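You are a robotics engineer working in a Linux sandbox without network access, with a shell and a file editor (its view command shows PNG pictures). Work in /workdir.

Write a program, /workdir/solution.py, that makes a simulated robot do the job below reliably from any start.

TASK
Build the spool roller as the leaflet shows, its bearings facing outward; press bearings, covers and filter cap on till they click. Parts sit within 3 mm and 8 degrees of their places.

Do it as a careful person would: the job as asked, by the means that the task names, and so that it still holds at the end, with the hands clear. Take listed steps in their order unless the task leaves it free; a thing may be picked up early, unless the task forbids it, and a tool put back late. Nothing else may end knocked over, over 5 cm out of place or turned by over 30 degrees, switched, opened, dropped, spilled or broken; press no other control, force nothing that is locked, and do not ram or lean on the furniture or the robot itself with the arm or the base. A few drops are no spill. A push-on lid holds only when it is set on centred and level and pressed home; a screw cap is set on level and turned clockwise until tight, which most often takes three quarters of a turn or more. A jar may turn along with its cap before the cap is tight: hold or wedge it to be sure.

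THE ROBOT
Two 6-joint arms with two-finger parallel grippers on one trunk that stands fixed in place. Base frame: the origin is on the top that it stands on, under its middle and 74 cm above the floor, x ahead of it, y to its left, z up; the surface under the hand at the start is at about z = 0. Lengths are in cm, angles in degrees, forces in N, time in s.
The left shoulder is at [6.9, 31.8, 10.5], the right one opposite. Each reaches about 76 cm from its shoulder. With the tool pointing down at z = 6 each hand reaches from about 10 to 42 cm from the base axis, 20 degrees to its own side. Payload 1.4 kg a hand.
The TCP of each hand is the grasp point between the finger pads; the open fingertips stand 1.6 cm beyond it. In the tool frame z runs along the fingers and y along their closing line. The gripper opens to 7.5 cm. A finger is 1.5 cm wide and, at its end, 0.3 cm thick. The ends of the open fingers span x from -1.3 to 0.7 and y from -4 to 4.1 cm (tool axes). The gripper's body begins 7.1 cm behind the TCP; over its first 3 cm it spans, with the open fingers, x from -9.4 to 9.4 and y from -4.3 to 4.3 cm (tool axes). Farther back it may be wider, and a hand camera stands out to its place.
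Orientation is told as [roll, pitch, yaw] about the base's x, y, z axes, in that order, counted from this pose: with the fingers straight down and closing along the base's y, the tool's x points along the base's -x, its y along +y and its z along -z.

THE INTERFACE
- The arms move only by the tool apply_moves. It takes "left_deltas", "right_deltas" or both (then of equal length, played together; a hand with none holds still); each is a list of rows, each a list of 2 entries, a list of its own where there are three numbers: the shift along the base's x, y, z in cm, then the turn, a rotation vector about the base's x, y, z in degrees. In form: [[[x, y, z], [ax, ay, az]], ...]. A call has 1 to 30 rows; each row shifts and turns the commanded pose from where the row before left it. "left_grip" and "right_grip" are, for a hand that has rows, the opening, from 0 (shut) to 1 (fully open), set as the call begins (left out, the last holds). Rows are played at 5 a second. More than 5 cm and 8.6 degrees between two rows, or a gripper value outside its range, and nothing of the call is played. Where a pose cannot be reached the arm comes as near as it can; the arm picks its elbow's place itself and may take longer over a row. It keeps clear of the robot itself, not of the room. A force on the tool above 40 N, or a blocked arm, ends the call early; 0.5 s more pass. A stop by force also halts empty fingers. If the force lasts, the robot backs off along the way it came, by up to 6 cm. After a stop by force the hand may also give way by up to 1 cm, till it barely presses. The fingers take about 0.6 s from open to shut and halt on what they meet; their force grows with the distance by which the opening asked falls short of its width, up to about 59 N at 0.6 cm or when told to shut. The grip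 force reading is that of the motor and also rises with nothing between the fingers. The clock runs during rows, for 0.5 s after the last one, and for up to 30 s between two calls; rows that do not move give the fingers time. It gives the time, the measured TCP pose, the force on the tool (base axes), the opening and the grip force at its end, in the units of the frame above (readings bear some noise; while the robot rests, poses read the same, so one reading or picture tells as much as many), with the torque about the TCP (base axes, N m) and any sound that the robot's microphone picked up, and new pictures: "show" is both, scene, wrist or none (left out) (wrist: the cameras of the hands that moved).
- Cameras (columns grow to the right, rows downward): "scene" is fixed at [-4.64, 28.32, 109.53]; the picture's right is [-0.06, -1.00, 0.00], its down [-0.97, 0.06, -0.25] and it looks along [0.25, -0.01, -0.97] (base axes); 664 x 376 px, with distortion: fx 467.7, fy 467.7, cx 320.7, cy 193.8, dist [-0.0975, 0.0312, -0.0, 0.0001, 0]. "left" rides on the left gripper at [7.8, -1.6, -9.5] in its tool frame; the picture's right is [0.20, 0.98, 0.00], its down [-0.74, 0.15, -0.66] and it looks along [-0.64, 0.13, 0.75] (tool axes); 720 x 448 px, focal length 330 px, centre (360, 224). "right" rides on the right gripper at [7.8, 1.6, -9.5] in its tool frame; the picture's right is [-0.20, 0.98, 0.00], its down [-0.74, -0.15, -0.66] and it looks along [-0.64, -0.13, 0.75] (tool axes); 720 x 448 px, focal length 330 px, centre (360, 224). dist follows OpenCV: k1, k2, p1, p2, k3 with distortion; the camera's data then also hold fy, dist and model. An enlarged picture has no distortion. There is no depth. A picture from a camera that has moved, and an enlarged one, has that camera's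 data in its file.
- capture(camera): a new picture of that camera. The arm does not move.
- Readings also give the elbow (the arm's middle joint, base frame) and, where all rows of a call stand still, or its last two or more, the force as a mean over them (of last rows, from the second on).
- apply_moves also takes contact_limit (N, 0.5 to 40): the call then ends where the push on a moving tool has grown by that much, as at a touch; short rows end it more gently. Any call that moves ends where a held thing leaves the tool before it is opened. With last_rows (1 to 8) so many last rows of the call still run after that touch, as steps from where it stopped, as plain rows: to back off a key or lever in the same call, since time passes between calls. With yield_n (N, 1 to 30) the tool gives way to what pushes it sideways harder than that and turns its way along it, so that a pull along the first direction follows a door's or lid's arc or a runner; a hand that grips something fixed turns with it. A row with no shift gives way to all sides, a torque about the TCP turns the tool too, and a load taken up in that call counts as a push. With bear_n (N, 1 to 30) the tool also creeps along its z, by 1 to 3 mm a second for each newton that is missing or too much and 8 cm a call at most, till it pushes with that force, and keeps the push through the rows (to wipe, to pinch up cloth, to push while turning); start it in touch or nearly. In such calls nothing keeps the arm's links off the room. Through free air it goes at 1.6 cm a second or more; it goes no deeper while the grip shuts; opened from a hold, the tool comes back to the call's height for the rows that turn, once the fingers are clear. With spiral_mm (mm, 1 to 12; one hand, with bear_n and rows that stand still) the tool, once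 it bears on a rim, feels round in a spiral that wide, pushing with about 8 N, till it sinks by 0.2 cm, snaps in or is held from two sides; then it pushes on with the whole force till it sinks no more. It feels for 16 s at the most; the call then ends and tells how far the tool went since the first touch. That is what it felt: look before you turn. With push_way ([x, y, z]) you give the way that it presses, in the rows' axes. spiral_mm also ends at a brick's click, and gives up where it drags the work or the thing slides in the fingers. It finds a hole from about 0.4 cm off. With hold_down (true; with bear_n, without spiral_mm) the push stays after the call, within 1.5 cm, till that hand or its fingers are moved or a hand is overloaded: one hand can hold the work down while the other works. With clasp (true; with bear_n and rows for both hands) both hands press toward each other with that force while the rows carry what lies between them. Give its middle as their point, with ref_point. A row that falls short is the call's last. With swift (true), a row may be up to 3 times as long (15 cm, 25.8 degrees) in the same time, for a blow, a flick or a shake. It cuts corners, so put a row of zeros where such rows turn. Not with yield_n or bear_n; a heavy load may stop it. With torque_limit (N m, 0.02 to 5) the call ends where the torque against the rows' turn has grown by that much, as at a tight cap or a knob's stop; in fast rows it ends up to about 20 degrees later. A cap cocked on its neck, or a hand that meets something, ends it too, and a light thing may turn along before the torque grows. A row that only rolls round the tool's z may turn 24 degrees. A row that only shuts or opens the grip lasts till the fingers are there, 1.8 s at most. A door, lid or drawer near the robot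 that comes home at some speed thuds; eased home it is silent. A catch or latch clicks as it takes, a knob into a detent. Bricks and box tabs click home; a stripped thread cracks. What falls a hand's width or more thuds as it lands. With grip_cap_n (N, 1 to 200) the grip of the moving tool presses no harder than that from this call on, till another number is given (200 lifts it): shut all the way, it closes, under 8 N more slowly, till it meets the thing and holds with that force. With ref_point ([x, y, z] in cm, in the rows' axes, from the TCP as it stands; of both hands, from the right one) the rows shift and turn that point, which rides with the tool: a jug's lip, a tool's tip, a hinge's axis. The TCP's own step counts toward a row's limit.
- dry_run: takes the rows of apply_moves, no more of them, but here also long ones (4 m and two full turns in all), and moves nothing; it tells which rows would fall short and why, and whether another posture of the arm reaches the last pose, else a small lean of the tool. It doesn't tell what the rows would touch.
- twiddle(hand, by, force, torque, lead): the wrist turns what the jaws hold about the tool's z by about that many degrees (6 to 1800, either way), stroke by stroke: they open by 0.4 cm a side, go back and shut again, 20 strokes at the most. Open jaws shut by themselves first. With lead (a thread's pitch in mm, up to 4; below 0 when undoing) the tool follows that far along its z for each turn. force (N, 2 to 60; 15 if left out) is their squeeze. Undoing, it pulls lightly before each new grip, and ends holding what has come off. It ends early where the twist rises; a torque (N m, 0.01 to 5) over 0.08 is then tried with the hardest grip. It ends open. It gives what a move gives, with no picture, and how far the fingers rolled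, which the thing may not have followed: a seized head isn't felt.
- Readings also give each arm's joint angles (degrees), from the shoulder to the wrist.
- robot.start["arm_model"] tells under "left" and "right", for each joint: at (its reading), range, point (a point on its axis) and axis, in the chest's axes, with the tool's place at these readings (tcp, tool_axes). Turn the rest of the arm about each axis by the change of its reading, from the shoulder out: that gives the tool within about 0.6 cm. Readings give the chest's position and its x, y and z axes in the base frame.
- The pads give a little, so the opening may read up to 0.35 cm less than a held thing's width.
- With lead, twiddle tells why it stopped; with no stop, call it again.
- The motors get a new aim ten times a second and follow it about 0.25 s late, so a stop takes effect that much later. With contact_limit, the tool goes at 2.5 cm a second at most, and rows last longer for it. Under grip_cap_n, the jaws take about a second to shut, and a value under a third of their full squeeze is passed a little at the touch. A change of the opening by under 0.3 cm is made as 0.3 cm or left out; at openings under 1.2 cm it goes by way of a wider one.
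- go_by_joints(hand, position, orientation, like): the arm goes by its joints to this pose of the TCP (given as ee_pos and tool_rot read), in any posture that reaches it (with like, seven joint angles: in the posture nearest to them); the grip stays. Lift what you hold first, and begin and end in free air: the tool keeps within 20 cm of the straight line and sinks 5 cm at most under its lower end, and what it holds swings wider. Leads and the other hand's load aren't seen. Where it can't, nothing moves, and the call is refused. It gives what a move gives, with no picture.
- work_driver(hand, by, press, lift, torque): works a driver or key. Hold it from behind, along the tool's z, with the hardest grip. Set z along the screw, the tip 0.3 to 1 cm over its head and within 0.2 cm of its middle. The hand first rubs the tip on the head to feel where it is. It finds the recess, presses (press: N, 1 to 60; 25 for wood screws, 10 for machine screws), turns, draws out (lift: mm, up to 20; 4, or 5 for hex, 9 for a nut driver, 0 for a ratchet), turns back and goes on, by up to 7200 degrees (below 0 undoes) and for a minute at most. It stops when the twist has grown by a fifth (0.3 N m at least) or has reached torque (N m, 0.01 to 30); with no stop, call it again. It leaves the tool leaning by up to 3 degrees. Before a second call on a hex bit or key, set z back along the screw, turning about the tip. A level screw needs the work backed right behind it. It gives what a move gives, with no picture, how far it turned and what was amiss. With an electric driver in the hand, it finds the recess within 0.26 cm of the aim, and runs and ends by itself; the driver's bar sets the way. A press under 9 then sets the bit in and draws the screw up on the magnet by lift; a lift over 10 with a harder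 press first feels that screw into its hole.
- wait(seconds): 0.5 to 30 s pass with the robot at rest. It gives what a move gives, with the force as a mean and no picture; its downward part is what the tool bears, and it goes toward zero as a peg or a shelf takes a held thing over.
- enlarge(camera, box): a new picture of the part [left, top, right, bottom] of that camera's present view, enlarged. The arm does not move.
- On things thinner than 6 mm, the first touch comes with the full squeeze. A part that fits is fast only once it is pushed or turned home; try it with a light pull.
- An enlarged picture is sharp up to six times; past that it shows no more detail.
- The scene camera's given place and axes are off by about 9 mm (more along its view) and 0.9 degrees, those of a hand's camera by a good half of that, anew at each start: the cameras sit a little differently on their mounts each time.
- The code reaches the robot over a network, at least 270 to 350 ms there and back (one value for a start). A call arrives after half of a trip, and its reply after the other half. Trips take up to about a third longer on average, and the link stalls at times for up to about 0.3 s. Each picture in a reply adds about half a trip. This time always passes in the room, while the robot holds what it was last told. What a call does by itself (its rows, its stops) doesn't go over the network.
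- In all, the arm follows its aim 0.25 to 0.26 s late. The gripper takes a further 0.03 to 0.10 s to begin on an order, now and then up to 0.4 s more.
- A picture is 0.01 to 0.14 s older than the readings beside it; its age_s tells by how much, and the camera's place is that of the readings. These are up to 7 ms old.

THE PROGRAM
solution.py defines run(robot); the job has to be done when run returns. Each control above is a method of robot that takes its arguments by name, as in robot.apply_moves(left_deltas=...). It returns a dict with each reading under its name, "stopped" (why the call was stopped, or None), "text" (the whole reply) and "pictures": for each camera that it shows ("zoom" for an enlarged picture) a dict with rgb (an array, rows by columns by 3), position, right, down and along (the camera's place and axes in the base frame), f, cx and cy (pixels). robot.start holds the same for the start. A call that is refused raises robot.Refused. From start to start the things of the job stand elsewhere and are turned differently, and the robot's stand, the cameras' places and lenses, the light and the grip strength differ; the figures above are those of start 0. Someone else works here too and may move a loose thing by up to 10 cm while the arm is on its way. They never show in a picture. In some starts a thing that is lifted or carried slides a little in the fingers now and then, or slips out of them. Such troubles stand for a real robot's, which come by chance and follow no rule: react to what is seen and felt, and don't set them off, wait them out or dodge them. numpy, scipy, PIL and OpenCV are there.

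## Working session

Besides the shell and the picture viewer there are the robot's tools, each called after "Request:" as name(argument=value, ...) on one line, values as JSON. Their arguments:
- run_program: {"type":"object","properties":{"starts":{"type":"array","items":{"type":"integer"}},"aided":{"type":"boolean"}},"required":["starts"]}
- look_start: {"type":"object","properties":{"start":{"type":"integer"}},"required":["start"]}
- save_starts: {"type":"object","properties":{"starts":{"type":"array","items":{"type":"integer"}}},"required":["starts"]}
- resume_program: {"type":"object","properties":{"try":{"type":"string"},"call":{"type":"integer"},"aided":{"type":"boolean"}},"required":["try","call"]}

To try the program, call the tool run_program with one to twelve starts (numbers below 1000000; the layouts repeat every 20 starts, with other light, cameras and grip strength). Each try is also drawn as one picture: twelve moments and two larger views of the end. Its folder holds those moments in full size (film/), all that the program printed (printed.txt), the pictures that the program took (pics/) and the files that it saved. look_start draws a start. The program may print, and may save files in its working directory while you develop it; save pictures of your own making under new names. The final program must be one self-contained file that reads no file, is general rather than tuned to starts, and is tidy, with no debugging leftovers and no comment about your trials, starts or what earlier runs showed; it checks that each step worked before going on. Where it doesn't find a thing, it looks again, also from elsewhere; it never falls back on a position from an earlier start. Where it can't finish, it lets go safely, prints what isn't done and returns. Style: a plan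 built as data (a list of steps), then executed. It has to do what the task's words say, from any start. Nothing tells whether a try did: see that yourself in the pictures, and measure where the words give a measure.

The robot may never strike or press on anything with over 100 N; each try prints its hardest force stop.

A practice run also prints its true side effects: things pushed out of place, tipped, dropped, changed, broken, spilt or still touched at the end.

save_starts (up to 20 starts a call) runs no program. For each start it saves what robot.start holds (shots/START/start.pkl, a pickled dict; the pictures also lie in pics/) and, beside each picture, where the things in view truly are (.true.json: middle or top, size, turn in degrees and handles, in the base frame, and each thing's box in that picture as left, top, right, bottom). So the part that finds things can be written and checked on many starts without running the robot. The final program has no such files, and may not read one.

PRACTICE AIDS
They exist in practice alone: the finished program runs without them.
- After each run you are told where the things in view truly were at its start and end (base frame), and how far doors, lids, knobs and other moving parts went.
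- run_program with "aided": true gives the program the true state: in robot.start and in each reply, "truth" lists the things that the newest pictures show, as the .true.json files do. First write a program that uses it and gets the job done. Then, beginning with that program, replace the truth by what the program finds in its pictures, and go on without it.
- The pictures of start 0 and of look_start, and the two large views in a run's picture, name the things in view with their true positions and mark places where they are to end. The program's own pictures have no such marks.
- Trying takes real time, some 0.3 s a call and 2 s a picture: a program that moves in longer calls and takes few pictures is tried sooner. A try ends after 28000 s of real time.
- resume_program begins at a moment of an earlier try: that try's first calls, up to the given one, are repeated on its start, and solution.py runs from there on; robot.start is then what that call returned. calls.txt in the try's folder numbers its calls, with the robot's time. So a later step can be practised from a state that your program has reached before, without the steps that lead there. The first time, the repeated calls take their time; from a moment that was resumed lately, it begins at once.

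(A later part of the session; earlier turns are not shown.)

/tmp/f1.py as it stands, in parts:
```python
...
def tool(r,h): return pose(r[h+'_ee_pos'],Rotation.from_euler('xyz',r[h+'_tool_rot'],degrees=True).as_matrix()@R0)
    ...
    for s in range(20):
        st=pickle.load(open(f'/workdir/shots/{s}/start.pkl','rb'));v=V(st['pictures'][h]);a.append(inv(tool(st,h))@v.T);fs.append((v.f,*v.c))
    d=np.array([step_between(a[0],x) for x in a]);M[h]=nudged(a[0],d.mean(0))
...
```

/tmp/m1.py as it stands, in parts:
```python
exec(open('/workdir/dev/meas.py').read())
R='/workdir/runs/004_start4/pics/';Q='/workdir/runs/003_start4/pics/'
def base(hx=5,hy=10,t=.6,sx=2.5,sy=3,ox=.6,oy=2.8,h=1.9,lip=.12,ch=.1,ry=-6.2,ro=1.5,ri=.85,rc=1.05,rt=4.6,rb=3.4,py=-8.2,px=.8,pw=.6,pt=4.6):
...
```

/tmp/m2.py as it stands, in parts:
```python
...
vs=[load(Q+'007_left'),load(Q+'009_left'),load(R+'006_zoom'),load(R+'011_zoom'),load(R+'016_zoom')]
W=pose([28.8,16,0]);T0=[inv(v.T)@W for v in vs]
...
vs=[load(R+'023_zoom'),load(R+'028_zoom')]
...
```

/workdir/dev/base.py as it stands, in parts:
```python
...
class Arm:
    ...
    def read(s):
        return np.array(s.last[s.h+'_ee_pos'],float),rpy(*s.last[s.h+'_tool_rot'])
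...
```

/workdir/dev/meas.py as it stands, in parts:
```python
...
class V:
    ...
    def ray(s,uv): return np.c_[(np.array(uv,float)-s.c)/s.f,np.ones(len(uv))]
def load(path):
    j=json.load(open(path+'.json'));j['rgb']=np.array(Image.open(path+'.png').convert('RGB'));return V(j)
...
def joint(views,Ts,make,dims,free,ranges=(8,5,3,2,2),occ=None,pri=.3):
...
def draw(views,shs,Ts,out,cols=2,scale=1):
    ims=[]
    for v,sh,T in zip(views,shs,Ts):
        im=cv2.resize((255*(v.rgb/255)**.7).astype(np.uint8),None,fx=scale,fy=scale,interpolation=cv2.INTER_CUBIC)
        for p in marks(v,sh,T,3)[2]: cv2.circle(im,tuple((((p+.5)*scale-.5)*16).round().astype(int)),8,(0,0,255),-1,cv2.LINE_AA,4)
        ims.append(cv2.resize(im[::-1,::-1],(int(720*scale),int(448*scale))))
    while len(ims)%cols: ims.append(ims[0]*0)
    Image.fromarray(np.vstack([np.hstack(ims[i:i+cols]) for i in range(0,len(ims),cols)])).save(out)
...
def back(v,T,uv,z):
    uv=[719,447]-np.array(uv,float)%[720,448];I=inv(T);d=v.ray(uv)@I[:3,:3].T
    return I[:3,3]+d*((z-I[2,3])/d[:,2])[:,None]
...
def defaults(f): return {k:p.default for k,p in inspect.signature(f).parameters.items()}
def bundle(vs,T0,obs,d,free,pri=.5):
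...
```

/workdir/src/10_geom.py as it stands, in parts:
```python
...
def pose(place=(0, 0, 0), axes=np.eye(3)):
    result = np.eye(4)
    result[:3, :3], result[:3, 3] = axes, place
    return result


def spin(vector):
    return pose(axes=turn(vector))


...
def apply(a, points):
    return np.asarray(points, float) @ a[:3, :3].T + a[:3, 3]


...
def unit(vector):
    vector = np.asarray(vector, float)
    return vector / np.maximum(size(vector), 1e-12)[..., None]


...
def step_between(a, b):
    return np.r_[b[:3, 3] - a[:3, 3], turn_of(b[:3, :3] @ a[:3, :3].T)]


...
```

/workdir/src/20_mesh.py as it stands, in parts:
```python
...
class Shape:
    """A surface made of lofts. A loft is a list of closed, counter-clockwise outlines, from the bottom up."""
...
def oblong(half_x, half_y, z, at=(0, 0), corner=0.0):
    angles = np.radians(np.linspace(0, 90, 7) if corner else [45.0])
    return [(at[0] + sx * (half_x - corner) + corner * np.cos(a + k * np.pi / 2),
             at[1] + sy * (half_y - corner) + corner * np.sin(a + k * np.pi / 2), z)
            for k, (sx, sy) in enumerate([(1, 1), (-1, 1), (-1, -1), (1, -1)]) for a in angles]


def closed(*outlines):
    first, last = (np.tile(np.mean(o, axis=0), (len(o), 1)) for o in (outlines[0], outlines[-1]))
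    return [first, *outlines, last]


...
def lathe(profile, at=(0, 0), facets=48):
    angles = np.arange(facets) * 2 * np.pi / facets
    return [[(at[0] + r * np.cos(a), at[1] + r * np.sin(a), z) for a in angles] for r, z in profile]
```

View /tmp/a.png

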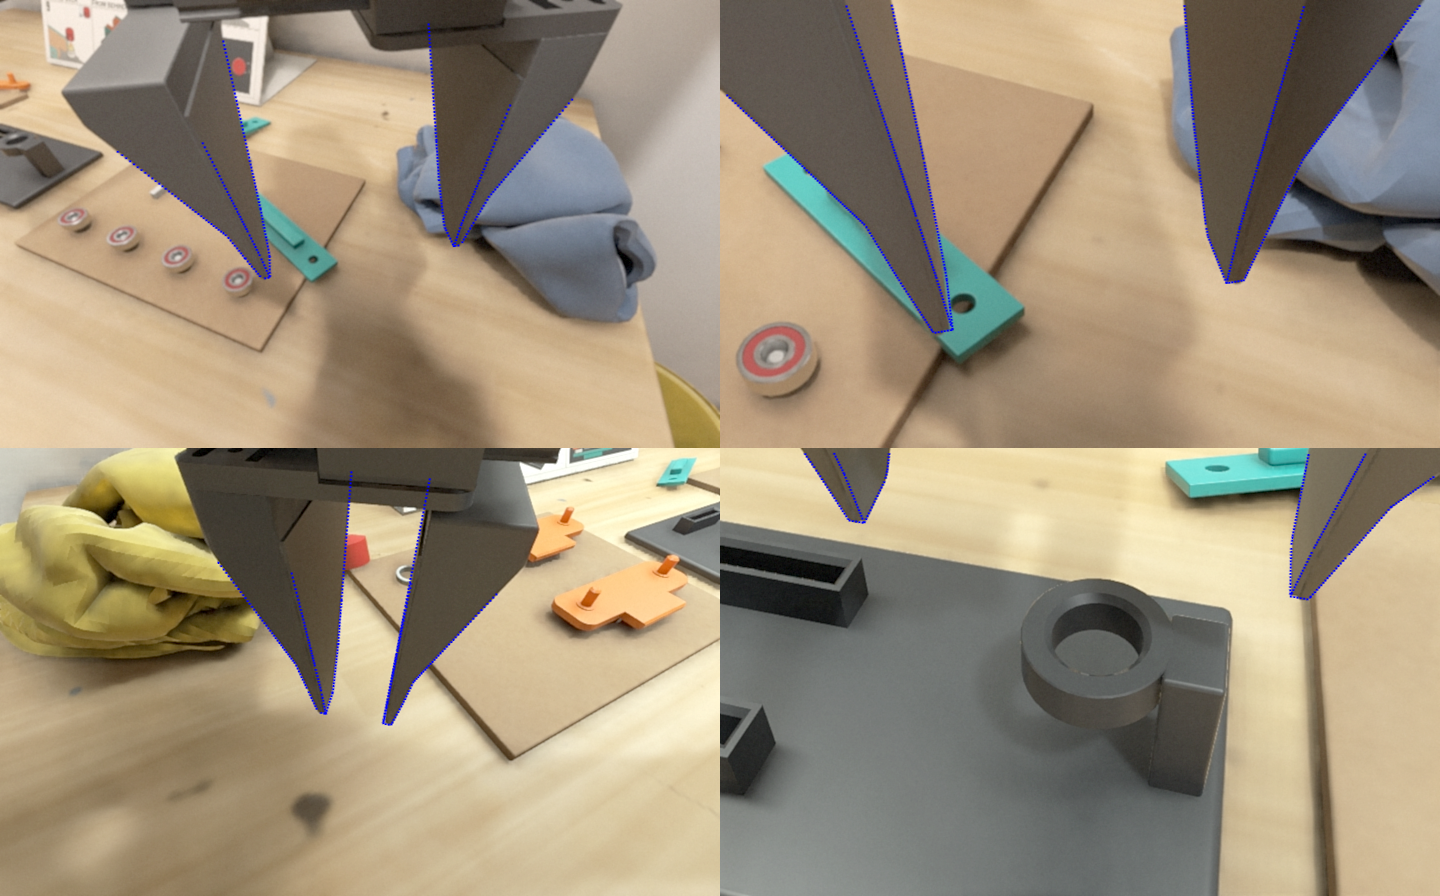

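```bash
cd /workdir; cat > /tmp/f3.py <<'EOF'
__name__='x';exec(open('/tmp/f1.py').read())
L=pickle.load(open('/workdir/runs/005_start3/log.pkl','rb'))
v=load('/workdir/runs/005_start3/pics/025_zoom');v2=load('/workdir/runs/005_start3/pics/024_right')
r=[r for r in L if r!='fine' and 'zoom' in r['pictures'] and np.array_equal(r['pictures']['zoom']['rgb'],v.rgb)][0]
T=inv(v.T)@tool(r,'left');A=T@spin([90,0,0])
def o(v,uv,y): return apply(spin([90,0,0]),back(v,A,uv,y))
print(o(v,[(932,1122),(968,1193),(1100,1232),(1100,1011)],.6),o(v,[(1275,897),(1439,1312)],1.0),o(v2,[(375,1200),(388,1224),(530,1260),(600,1292),(530,1095)],.8),sep='\n')
L4=pickle.load(open('/workdir/runs/004_start4/log.pkl','rb'))
v=load('/workdir/runs/004_start4/pics/058_zoom')
r=[r for r in L4 if 'zoom' in r['pictures'] and np.array_equal(r['pictures']['zoom']['rgb'],v.rgb)][0]
I=inv(tool(r,'left'))@v.T;print('eye',I[:3,3])
for n,uv,y in(('tipf',(396,729),3.9),('tipb',(371,735),3.9),('b1',(310,704),4),('b2',(240,688),4.1),('wingend',(130,693),5),('wingtop',(131,647),5),('shoulder',(378,605),5.5),('camhi',(517,395),-1.6),('camlo',(537,461),-1.6),('camr',(557,421),-1.6),('caml',(497,428),-1.6),('stick',(308,450),0),('motorL',(148,400),0),('motorR',(300,390),0),('boxL',(127,512),2),('plate',(133,585),3)):
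    d=v.ray([np.array(uv)-[0,377]])[0]@I[:3,:3].T;print(n,I[:3,3]+d*(y-I[1,3])/d[1])
def bev(hx,hy,lo,hi,b,at=(0,0),c=None):
    a=np.radians([0,22,45,68,90]);c=c or b*1.01
    return closed(*[oblong(hx-b+b*np.sin(t),hy-b+b*np.sin(t),lo+b-b*np.cos(t),at,c-b+b*np.sin(t)) for t in a],*[oblong(hx-b+b*np.cos(t),hy-b+b*np.cos(t),hi-b+b*np.sin(t),at,c-b+b*np.cos(t)) for t in a])
def base(hx=5,hy=10,t=1.,b=.2,sx=2.42,sy=2.8,ox=.655,oy=2.88,h=2.4,lip=.16,ch=.15,ry=-6.9,ro=1.54,ri=.94,rc=1.09,rt=4.6,rb=3.6,py=-8.9,px=.85,pw=.6,pb=.1,lo=0):
    L=[bev(hx,hy,lo,t,b),bev(px,pw,t-.3,rt,pb,(0,py)),lathe([(ri+.01,rb),(ro,rb),(ro,rt),(rc,rt),(ri,rt-(rc-ri)),(ri,rb),(ri+.01,rb)],(0,ry))]
    for s in(-1,1):
        a=(s*sx,sy);L.append([oblong(ox+.01,oy+.01,t+.001,a),oblong(ox,oy,t+.001,a),oblong(ox,oy,h,a),oblong(ox-lip,oy-lip,h,a),oblong(ox-lip-ch,oy-lip-ch,h-ch,a),oblong(ox-lip-ch,oy-lip-ch,t,a)])
    return Shape(*L)
R='/workdir/runs/004_start4/pics/';Q='/workdir/runs/003_start4/pics/'
src=open('/tmp/m2.py').read().split('\n');exec('\n'.join(src[1:8]))
for o_ in obs:
    for k in list(o_):
        if k[:2] in('5,','-5'): o_[k.replace('5,','4.88,').replace('10,','9.88,')]=o_.pop(k)
d=defaults(base);_,T=bundle(vs,T0,obs,{**d,'pt':4.6},[])
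d,T=joint(vs,T,base,d,[k for k in d if k not in('hx','hy','t')],ranges=(5,4,3,3,3,2,2))
for v,t in zip(vs,T): print(step_between(v.T,W@inv(t)))
sh=base(**d);dd,Ts,M=pickle.load(open('/tmp/fing.pkl','rb'));W=pose([28.8,26,0])
fine=[r for r in L[L.index('fine')+1:] if r['pictures']]
draw(vs[:1]+vs[2:4]+[V(fine[0]['pictures']['zoom'])],[sh]*4,T[:1]+T[2:4]+[Ts[8]@inv(tool(fine[0],'left'))@W],'/tmp/a.png')
EOF
time python3 /tmp/f3.py
```

```text
Traceback (most recent call last):
  File "/tmp/f3.py", line 5, in <module>
    T=inv(v.T)@tool(r,'left');A=T@spin([90,0,0])
               ~~~~^^^^^^^^^^
  File "<string>", line 3, in tool
KeyError: 'left_ee_pos'

real	0m0.878s
user	0m0.835s
sys	0m0.226s
```

View /tmp/a.png

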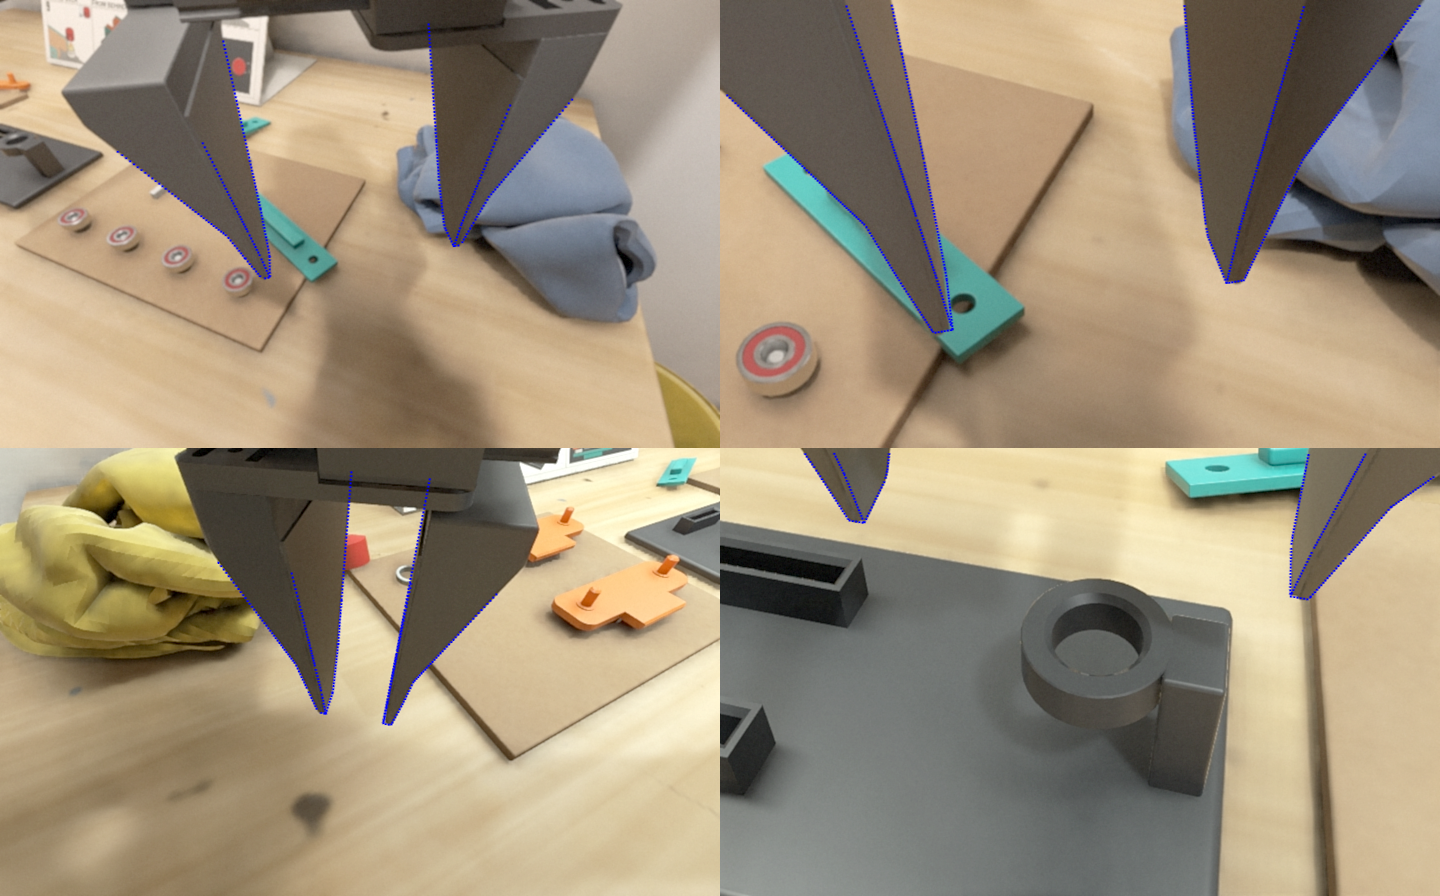

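```bash
cd /workdir; cat >> /tmp/f1.py <<'EOF'
def log(p):
    L=pickle.load(open(p,'rb'));last={}
    for r in L:
        if r=='fine': continue
        if 'left_ee_pos' in r: last=r
        else: r.update({k:v for k,v in last.items() if k not in r})
    return L
EOF
sed -i "s/pickle.load(open('\(\/workdir\/runs[^']*\)','rb'))/log('\1')/" /tmp/f3.py; python3 /tmp/f3.py
```

```text
[[ 0.499 -0.6    2.128]
 [-0.74  -0.6    2.197]
 [-2.246 -0.6    0.766]
 [ 0.531 -0.6   -1.128]]
[[ 0.452 -1.    -4.345]
 [-5.303 -1.    -2.48 ]]
[[ 0.422 -0.8    2.042]
 [-0.837 -0.8    2.079]
 [-5.008 -0.8   -2.188]
 [-7.062 -0.8   -3.575]
 [ 0.61  -0.8   -6.822]]
eye [  6.133  49.842 -38.485]
tipf [1.305 3.9   0.841]
tipb [0.16  3.9   0.891]
b1 [-2.187  4.    -1.686]
b2 [-4.875  4.1   -3.392]
wingend [-8.85   5.    -4.897]
wingtop [-8.369  5.    -7.205]
shoulder [ 1.549  5.5   -7.481]
camhi [  8.7    -1.6   -13.341]
camlo [ 9.378 -1.6   -9.484]
camr [ 10.539  -1.6   -11.6  ]
caml [  7.583  -1.6   -11.673]
stick [ -0.947   0.    -12.717]
motorL [ -6.93    0.    -16.194]
motorR [ -0.84    0.    -15.782]
boxL [ -8.177   2.    -11.974]
plate [-8.338  3.    -8.941]
bundle [ 5.009  5.149  7.066  7.13  10.437] {'hx': 5, 'hy': 10, 't': 1.0, 'b': 0.2, 'sx': 2.42, 'sy': 2.8, 'ox': 0.655, 'oy': 2.88, 'h': 2.4, 'lip': 0.16, 'ch': 0.15, 'ry': -6.9, 'ro': 1.54, 'ri': 0.94, 'rc': 1.09, 'rt': 4.6, 'rb': 3.6, 'py': -8.9, 'px': 0.85, 'pw': 0.6, 'pb': 0.1, 'lo': 0, 'pt': 4.6}
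med res 0.17 {'b': 0.37, 'sx': 2.356, 'sy': 2.788, 'ox': 0.638, 'oy': 2.838, 'h': 2.382, 'lip': 0.163, 'ch': 0.154, 'ry': -6.923, 'ro': 1.544, 'ri': 0.932, 'rc': 1.076, 'rt': 4.567, 'rb': 3.611, 'py': -8.918, 'px': 0.87, 'pw': 0.578, 'pb': 0.052, 'lo': 0.644}
[ 0.694  0.099 -0.417  1.417  0.614  0.683]
[ 0.507 -0.107 -0.649  1.605  0.413  0.115]
[-0.068 -0.417 -0.323  1.801 -0.637  0.591]
[ 0.583  0.05  -0.278  1.079  0.786  0.518]
[ 0.764  0.142 -0.387  1.422  0.634  0.805]
```

```bash
cd /workdir; python3 - <<'EOF'
s=open('/tmp/f3.py').read()
s=s[:s.index("v=load('/workdir/runs/005")]+s[s.index('def bev'):]
s=s.replace("b=.2,","b=.15,").replace("lo=0)","lo=.4)").replace("sx=2.42","sx=2.37").replace("not in('hx','hy','t')","not in('hx','hy','t','b')")
s=s[:s.index('draw(vs[:1]')]+'''
v0=V(fine[0]['pictures']['zoom']);Tf=Ts[8]@inv(tool(fine[0],'left'))@W
d,T2=joint(vs+[v0],T+[Tf],base,d,[],ranges=(20,14,10,6,4,3,2))
d,T2=joint(vs+[v0],T2,base,d,[k for k in d if k not in('hx','hy','t')],ranges=(4,3,3,2,2));sh=base(**d)
draw(vs[:1]+vs[2:4]+[v0],[sh]*4,T2[:1]+T2[2:4]+T2[-1:],'/tmp/a.png')
Tf=T2[-1];prev=tool(fine[0],'left');p0=None
import io,contextlib
for r in fine:
    v=V(r['pictures']['zoom']);t=tool(r,'left');Tf=Ts[8]@inv(t)@prev@inv(Ts[8])@Tf;prev=t
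    with contextlib.redirect_stdout(io.StringIO()): Tf=joint([v],[Tf],lambda:sh,{},[],ranges=(8,5,3,2))[1][0]
    true=W@inv(Tf)@Ts[8]
    print(r['cmd'][1],t[:3,3],step_between(t,true).round(2),r['left_joint angles'])
'''
open('/tmp/f4.py','w').write(s)
EOF
python3 /tmp/f4.py | cut -c1-330
```

```text
bundle [5.255 5.377 5.541 7.837 9.098] {'hx': 5, 'hy': 10, 't': 1.0, 'b': 0.15, 'sx': 2.37, 'sy': 2.8, 'ox': 0.655, 'oy': 2.88, 'h': 2.4, 'lip': 0.16, 'ch': 0.15, 'ry': -6.9, 'ro': 1.54, 'ri': 0.94, 'rc': 1.09, 'rt': 4.6, 'rb': 3.6, 'py': -8.9, 'px': 0.85, 'pw': 0.6, 'pb': 0.1, 'lo': 0.4, 'pt': 4.6}Traceback (most recent call last):
  File "/tmp/f4.py", line 17, in <module>
    d,T=joint(vs,T,base,d,[k for k in d if k not in('hx','hy','t','b')],ranges=(5,4,3,3,3,2,2))
        ~~~~~^^^^^^^^^^^^^^^^^^^^^^^^^^^^^^^^^^^^^^^^^^^^^^^^^^^^^^^^^^^^^^^^^^^^^^^^^^^^^^^^^^
  File "<string>", line 42, in joint
  File "<string>", line 53, in on_edges
IndexError: index 1472 is out of bounds for axis 0 with size 1472
```

View /tmp/a.png

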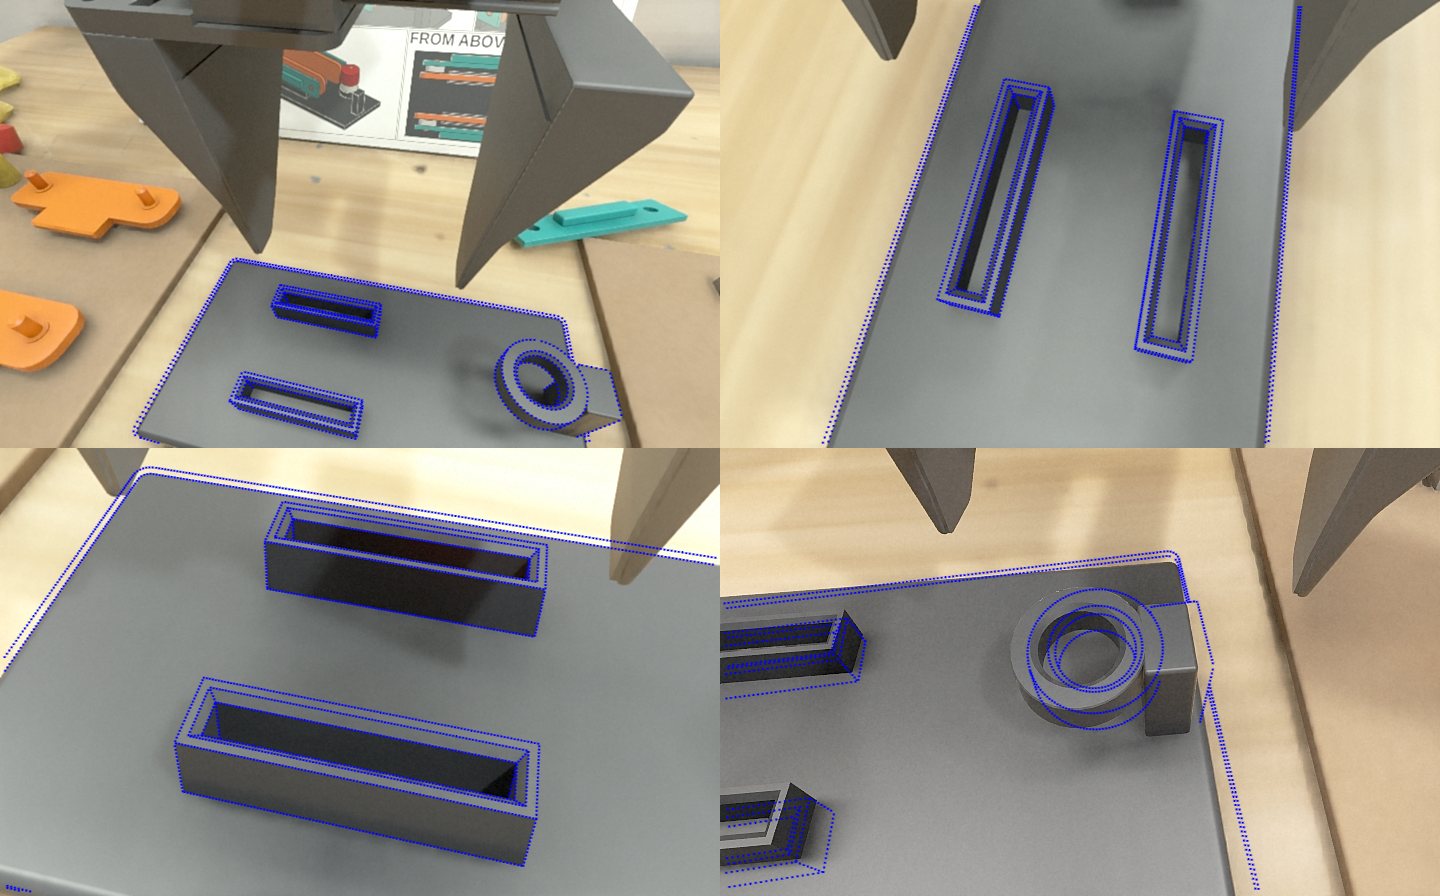

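```bash
cd /workdir; sed -i "s/b=.15,/b=.12,/; s/sx=2.37/sx=2.43/; s/not in('hx','hy','t','b')/not in('hx','hy','t','b','pb')/; s/not in('hx','hy','t')/not in('hx','hy','t','b','pb')/; s/4.88/4.97/; s/9.88/9.97/; s/lo=.4)/lo=.2)/; s/oy=2.88/oy=2.9/; s/ry=-6.9,/ry=-6.95,/" /tmp/f4.py; sed -i "s/    print(r\['cmd'\].*/    print(t[:3,3],step_between(t,true).round(2),r['left_joint angles'])/" /tmp/f4.py; python3 /tmp/f4.py | cut -c1-330
```

```text
bundle [5.182 5.314 6.742 7.36  9.92 ] {'hx': 5, 'hy': 10, 't': 1.0, 'b': 0.12, 'sx': 2.43, 'sy': 2.8, 'ox': 0.655, 'oy': 2.9, 'h': 2.4, 'lip': 0.16, 'ch': 0.15, 'ry': -6.95, 'ro': 1.54, 'ri': 0.94, 'rc': 1.09, 'rt': 4.6, 'rb': 3.6, 'py': -8.9, 'px': 0.85, 'pw': 0.6, 'pb': 0.1, 'lo': 0.2, 'pt': 4.6}
med res 0.21 {'sx': 2.424, 'sy': 2.866, 'ox': 0.655, 'oy': 2.898, 'h': 2.401, 'lip': 0.166, 'ch': 0.157, 'ry': -7.008, 'ro': 1.568, 'ri': 0.945, 'rc': 1.092, 'rt': 4.609, 'rb': 3.655, 'py': -9.011, 'px': 0.905, 'pw': 0.591, 'lo': 2.182}
[ 0.468 -0.023 -0.148  1.82   0.176  0.935]
[ 0.142 -0.222 -0.524  1.832 -0.539  0.451]
[-0.828 -0.236  0.028  1.679 -2.977  0.636]
[ 0.252  0.118 -0.069  1.019  0.331  0.479]
[ 0.562 -0.227 -0.384  2.152 -0.03   1.541]
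med res 0.2 {}
med res 0.19 {'sx': 2.425, 'sy': 2.862, 'ox': 0.655, 'oy': 2.903, 'h': 2.404, 'lip': 0.167, 'ch': 0.157, 'ry': -7.011, 'ro': 1.566, 'ri': 0.943, 'rc': 1.092, 'rt': 4.618, 'rb': 3.663, 'py': -9.012, 'px': 0.902, 'pw': 0.59, 'lo': 2.194}
[30.34 18.22  7.85] [-0.14  0.06  0.73 -2.68  0.6   0.85] [25.3, 10.6, 0.0, 103.7, 66.2, 90.5, 5.5]
[30.42 18.2   7.87] [-0.16  0.09  0.74 -2.81  0.45  0.79] [25.2, 10.6, 0.0, 103.6, 66.2, 90.5, 5.4]
[30.49 18.16  7.89] [-0.12  0.1   0.75 -2.88  0.64  0.74] [25.2, 10.7, 0.0, 103.4, 66.2, 90.5, 5.4]
[30.72 18.15  7.88] [-0.1   0.12  0.75 -3.03  0.69  0.74] [25.1, 11.1, 0.0, 102.9, 66.2, 90.5, 5.3]
[30.86 18.21  7.9 ] [-0.1   0.2   0.8  -3.77  0.91  0.31] [24.9, 11.3, 0.0, 102.7, 66.3, 90.5, 5.1]
[30.99 18.22  7.94] [-0.05  0.22  0.76 -3.75  1.18  0.38] [24.7, 11.5, 0.0, 102.4, 66.3, 90.5, 4.9]
[31.14 18.17  7.91] [-0.08  0.3   0.86 -4.54  1.14  0.01] [24.7, 11.8, 0.0, 102.1, 66.3, 90.5, 4.9]
[31.14 18.16  7.91] [-0.08  0.31  0.88 -4.52  1.3   0.02] [24.8, 11.7, 0.0, 102.1, 66.3, 90.5, 4.9]
[31.08 18.16  7.86] [-0.07  0.29  0.85 -4.19  1.13  0.17] [24.8, 11.7, 0.0, 102.2, 66.3, 90.5, 4.9]
[30.89 18.26  7.83] [-0.05  0.26  0.81 -3.88  1.23  0.32] [24.8, 11.5, 0.0, 102.6, 66.3, 90.5, 4.9]
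[30.86 18.22  7.87] [-0.02  0.28  0.85 -3.88  1.47  0.48] [24.9, 11.4, 0.0, 102.7, 66.2, 90.5, 4.9]
[30.73 18.27  7.9 ] [ 0.05  0.21  0.82 -3.22  1.68  0.9 ] [24.9, 11.0, 0.0, 103.0, 66.2, 90.5, 4.9]
[30.65 18.22  7.95] [ 0.17  0.06  0.72 -1.75  1.89  1.86] [25.0, 10.8, 0.0, 103.2, 66.2, 90.5, 5.0]
[30.64 18.22  7.95] [ 0.24  0.01  0.67 -1.38  2.1   2.14] [25.0, 10.8, 0.0, 103.2, 66.2, 90.5, 5.0]
[30.48 18.26  7.92] [ 0.28 -0.03  0.66 -1.12  2.34  2.39] [25.1, 10.6, 0.0, 103.5, 66.2, 90.4, 5.2]
[30.4  18.31  7.93] [ 0.31 -0.09  0.65 -0.8   2.26  2.58] [25.0, 10.4, 0.0, 103.7, 66.2, 90.4, 5.2]
[30.4  18.31  7.93] [ 0.34 -0.17  0.57 -0.17  2.16  2.95] [25.0, 10.4, 0.0, 103.7, 66.2, 90.4, 5.2]
[30.33 18.45  7.89] [ 0.29 -0.25  0.56  0.08  2.23  2.9 ] [24.9, 10.3, 0.0, 104.0, 66.2, 90.4, 5.0]
[30.35 18.5   7.88] [ 0.32 -0.29  0.49  0.42  2.12  3.15] [24.7, 10.3, 0.0, 104.0, 66.2, 90.4, 4.9]
[30.37 18.62  7.94] [ 0.34 -0.32  0.46  0.82  2.11  3.33] [24.5, 10.1, 0.0, 104.1, 66.2, 90.4, 4.7]
[30.33 18.76  7.97] [ 0.28 -0.38  0.47  1.13  1.55  3.64] [24.3, 9.9, 0.0, 104.2, 66.2, 90.4, 4.5]
[30.33 18.75  7.97] [ 0.28 -0.39  0.47  1.27  1.48  3.75] [24.4, 9.9, 0.0, 104.2, 66.2, 90.4, 4.5]
[30.33 18.64  7.98] [ 0.38 -0.42  0.26  2.35  1.29  4.65] [24.6, 9.9, 0.0, 104.2, 66.2, 90.4, 4.6]
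[30.33 18.6   7.99] [ 0.41 -0.43  0.17  2.49  1.08  4.84] [24.6, 9.9, 0.0, 104.2, 66.2, 90.4, 4.6]
[30.32 18.45  7.98] [ 0.45 -0.43  0.15  2.83  1.19  4.97] [24.8, 9.9, 0.0, 104.2, 66.1, 90.4, 4.9]
[30.25 18.31  7.97] [ 0.42 -0.43  0.17  2.52  0.96  4.78] [25.1, 10.0, 0.0, 104.1, 66.2, 90.4, 5.2]
[30.29 18.28  7.98] [ 0.4  -0.41  0.17  2.36  0.81  4.69] [25.2, 10.1, 0.0, 104.0, 66.2, 90.4, 5.2]
[30.31 18.17  7.99] [ 0.38 -0.4   0.25  2.28  0.94  4.56] [25.3, 10.2, 0.0, 103.8, 66.2, 90.4, 5.4]
[30.35 18.07  8.02] [ 0.31 -0.28  0.47  0.91  1.54  3.68] [25.5, 10.4, 0.0, 103.6, 66.2, 90.4, 5.5]
[30.44 18.04  8.1 ] [ 0.3  -0.28  0.55  0.69  1.62  3.57] [25.5, 10.4, 0.0, 103.2, 66.4, 90.4, 5.5]
[30.45 18.03  8.1 ] [ 0.29 -0.27  0.54  0.6   1.58  3.5 ] [25.5, 10.4, 0.0, 103.2, 66.4, 90.4, 5.5]
[30.49 18.    8.18] [ 0.28 -0.26  0.56  0.6   1.6   3.48] [25.5, 10.4, 0.0, 103.0, 66.5, 90.4, 5.5]
[30.47 18.04  8.26] [ 0.29 -0.29  0.57  0.59  1.75  3.42] [25.4, 10.4, 0.0, 102.9, 66.8, 90.4, 5.5]
[30.38 18.05  8.29] [ 0.29 -0.27  0.54  0.61  1.54  3.47] [25.5, 10.4, 0.0, 102.9, 67.0, 90.4, 5.5]
[30.47 18.03  8.49] [ 0.3  -0.28  0.57  0.48  1.7   3.37] [25.4, 10.4, 0.0, 102.4, 67.3, 90.4, 5.5]
[30.48 18.03  8.48] [ 0.28 -0.28  0.56  0.47  1.6   3.36] [25.4, 10.4, 0.0, 102.4, 67.3, 90.4, 5.5]
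[30.49 18.02  8.48] [ 0.28 -0.28  0.55  0.47  1.62  3.37] [25.4, 10.4, 0.0, 102.4, 67.3, 90.4, 5.5]
[30.47 18.03  8.4 ] [ 0.29 -0.29  0.56  0.49  1.69  3.37] [25.4, 10.4, 0.0, 102.5, 67.1, 90.4, 5.5]
[30.46 18.03  8.4 ] [ 0.29 -0.29  0.57  0.55  1.61  3.41] [25.4, 10.4, 0.0, 102.6, 67.1, 90.4, 5.5]
[30.51 17.97  8.34] [ 0.29 -0.25  0.55  0.41  1.69  3.34] [25.5, 10.4, 0.0, 102.7, 66.8, 90.4, 5.6]
[30.43 17.98  8.18] [ 0.29 -0.24  0.54  0.61  1.69  3.46] [25.5, 10.4, 0.0, 103.1, 66.6, 90.4, 5.6]
[30.45 17.97  7.96] [ 0.28 -0.25  0.54  0.53  1.7   3.46] [25.5, 10.5, 0.0, 103.4, 66.1, 90.4, 5.6]
[30.43 18.01  7.84] [ 0.25 -0.26  0.54  0.59  1.75  3.47] [25.4, 10.5, 0.0, 103.8, 65.8, 90.4, 5.6]
```

```bash
cd /workdir; cp /tmp/f1.py dev/f1.py; cp /tmp/f2.py dev/f2.py
cat > /tmp/c1.py <<'EOF'
__name__='x';exec(open('/workdir/dev/f1.py').read())
import collections
S=collections.defaultdict(list)
for s in range(20):
  for h in('left','right','scene'):
    v=load(f'/workdir/shots/{s}/pics/000_{h}');hsv=cv2.cvtColor(cv2.GaussianBlur(v.rgb,(0,0),.8).astype(np.float32)/255,cv2.COLOR_RGB2HSV);hsv[...,0]=(hsv[...,0]+60)%360-60
    H,Sa,Va=hsv.transpose(2,0,1);wood=(H>22)&(H<50)&(Sa>.2)&(Sa<.65)&(Va>.4);S['wood'].append(np.percentile(hsv[wood],[3,50,97],axis=0))
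    for t in json.load(open(f'/workdir/shots/{s}/pics/000_{h}.true.json'))['things']:
        if 'box' not in t: continue
        l,tp,r,b=t['box'];p=hsv[max(tp,0):b,max(l,0):r].reshape(-1,3);n=t['name'].split()[-1];H,Sa,Va=p.T
        m={'cheek':(H>5)&(H<33)&(Sa>.5)&(Va>.6),'cover':(H>140)&(H<195)&(Sa>.25),'cap':(H<12)&(Sa>.4),'plug':(H>44)&(H<70)&(Sa>.5),'t-shirt':(H>44)&(H<70)&(Sa>.5),'cup':(Sa<.25)&(Va>.4),'bearing':(H<12)&(Sa>.3),'base':(Va<.5)&(Sa<.3),'shorts':(H>195)&(Sa>.2),'leaflet':(Sa<.22)&(Va>.55),'board':(H>20)&(H<45)&(Sa>.25)&(Sa<.6)&(Va>.3)}.get(n)
        if m is not None and m.sum()>(25 if n in('bearing','cap','plug','cup') else 200) and m.mean()>.1: S[n].append(np.percentile(p[m],[3,50,97],axis=0))
        if 'size' in t: S['size',n].append(t['size'])
np.set_printoptions(precision=2)
for k,a in S.items():
    a=np.array(a)
    if k[0]=='size': print(k,np.unique(a,axis=0).tolist())
    else: print(k,len(a),'median range',a[:,1].min(0),np.median(a[:,1],0),a[:,1].max(0),'lo',np.median(a[:,0],0),'hi',np.median(a[:,2],0))
def ray(s,uv):
    j=json.load(open(f'/workdir/shots/{s}/pics/000_scene.json'));K=np.array([[j['f'],0,j['cx']],[0,j.get('fy',j['f']),j['cy']],[0,0,1]])
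    p=cv2.undistortPoints(np.array([[np.array(uv)%[664,376]]],float),K,np.array(j.get('dist',[0]*5),float))[0,0]
    return np.array(j['position']),unit(np.column_stack([j['right'],j['down'],j['along']])@[*p,1])
for s,uv in((0,(452,287)),(1,(1038,318)),(3,(1043,689)),(9,(1128,670)),(11,(1033,1057)),(4,(478,1000)),(2,(238,735))):
    o,d=ray(s,uv);print(s,'pole',o+d*((3 if s not in(2,4) else 0)-o[2])/d[2],o)
for s,uv in((0,(330,31)),(11,(1000,793)),(9,(1000,418)),(5,(1150,853)),(3,(1000,437))):
    o,d=ray(s,uv);print(s,'shelf',[o+d*(z-o[2])/d[2] for z in(40,50,60)])
for s,uv,y in((4,(478,950),0),(4,(580,800),0),(4,(478,982),0),(2,(232,675),0),(2,(130,440),0)):
    o,d=ray(s,uv);print(s,'pole',o+d*(y-o[1])/d[1])
EOF
python3 /tmp/c1.py
```

```text
wood 60 median range [31.87  0.25  0.53] [35.49  0.35  0.67] [43.9   0.43  0.87] lo [27.88  0.23  0.43] hi [40.87  0.48  0.85]
cheek 66 median range [21.18  0.53  0.64] [26.02  0.72  0.83] [29.3   0.86  1.  ] lo [22.89  0.54  0.64] hi [27.98  0.83  0.87]
('size', 'cheek') [[12.4, 4.9, 2.0]]
cup 32 median range [15.    0.02  0.5 ] [38.03  0.11  0.69] [73.85  0.22  0.95] lo [31.94  0.05  0.46] hi [47.98  0.24  0.81]
('size', 'cup') [[2.8, 2.8, 2.7]]
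cap 25 median range [2.61 0.56 0.33] [5.2  0.71 0.59] [9.28 0.83 0.78] lo [3.2  0.56 0.37] hi [11.46  0.83  0.75]
('size', 'cap') [[3.1, 3.1, 2.4]]
board 82 median range [27.8   0.28  0.44] [33.33  0.38  0.67] [38.44  0.48  0.87] lo [29.19  0.3   0.45] hi [38.5   0.46  0.81]
('size', 'board') [[25.0, 20.0, 1.6], [25.0, 20.0, 2.0]]
t-shirt 26 median range [45.    0.54  0.57] [47.93  0.59  0.75] [50.97  0.64  0.88] lo [44.4   0.51  0.49] hi [49.86  0.65  0.82]
cover 50 median range [170.32   0.45   0.41] [174.03   0.59   0.64] [181.46   0.71   0.75] lo [155.16   0.29   0.41] hi [175.84   0.71   0.69]
('size', 'cover') [[12.0, 2.8, 1.3]]
shorts 39 median range [208.42   0.23   0.31] [214.05   0.31   0.4 ] [218.57   0.39   0.63] lo [211.5    0.22   0.24] hi [217.5    0.35   0.53]
plug 25 median range [46.24  0.53  0.59] [48.1   0.58  0.8 ] [51.82  0.72  0.92] lo [44.53  0.52  0.58] hi [51.5   0.7   0.89]
('size', 'plug') [[2.0, 2.0, 2.5]]
('size', 'bearing') [[2.2, 2.2, 0.7]]
base 21 median range [30.    0.01  0.24] [140.     0.05   0.34] [225.     0.1    0.42] lo [30.    0.02  0.18] hi [195.     0.26   0.43]
('size', 'base') [[20.0, 10.0, 4.6]]
leaflet 24 median range [21.82  0.03  0.62] [43.74  0.08  0.74] [77.14  0.16  0.83] lo [33.54  0.04  0.57] hi [68.53  0.18  0.85]
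('size', 'leaflet') [[42.0, 19.3, 26.5]]
0 pole [-0.68 -1.65  3.  ] [ -4.64  28.32 109.53]
1 pole [-1.75 -0.55  3.  ] [ -2.45  11.86 107.14]
3 pole [ 1.11 -2.16  3.  ] [ -0.74  11.68 109.44]
9 pole [-0.64 -1.27  3.  ] [ -3.27  31.38 109.21]
11 pole [-0.08 -0.9   3.  ] [  1.38   9.6  109.01]
4 pole [-0.03  0.51  0.  ] [-17.85  89.58  46.52]
2 pole [-1.82 -3.43  0.  ] [-33.68 -51.79  45.65]
0 shelf [array([41.82, 24.04, 40.  ]), array([35.14, 24.66, 50.  ]), array([28.46, 25.27, 60.  ])]
11 shelf [array([41.83,  6.72, 40.  ]), array([35.97,  7.13, 50.  ]), array([30.11,  7.55, 60.  ])]
9 shelf [array([42.69, 20.72, 40.  ]), array([36.05, 22.26, 50.  ]), array([29.41, 23.8 , 60.  ])]
5 shelf [array([53.78, 11.68, 40.  ]), array([42.8 ,  0.22, 50.  ]), array([ 31.83, -11.25,  60.  ])]
3 shelf [array([42.16, 18.51, 40.  ]), array([35.98, 17.53, 50.  ]), array([29.81, 16.54, 60.  ])]
4 pole [ 1.45  0.   10.55]
4 pole [-12.06   0.    40.21]
4 pole [0.59 0.   3.72]
2 pole [ 0.24 -0.    7.77]
2 pole [-10.77   0.    42.  ]
```

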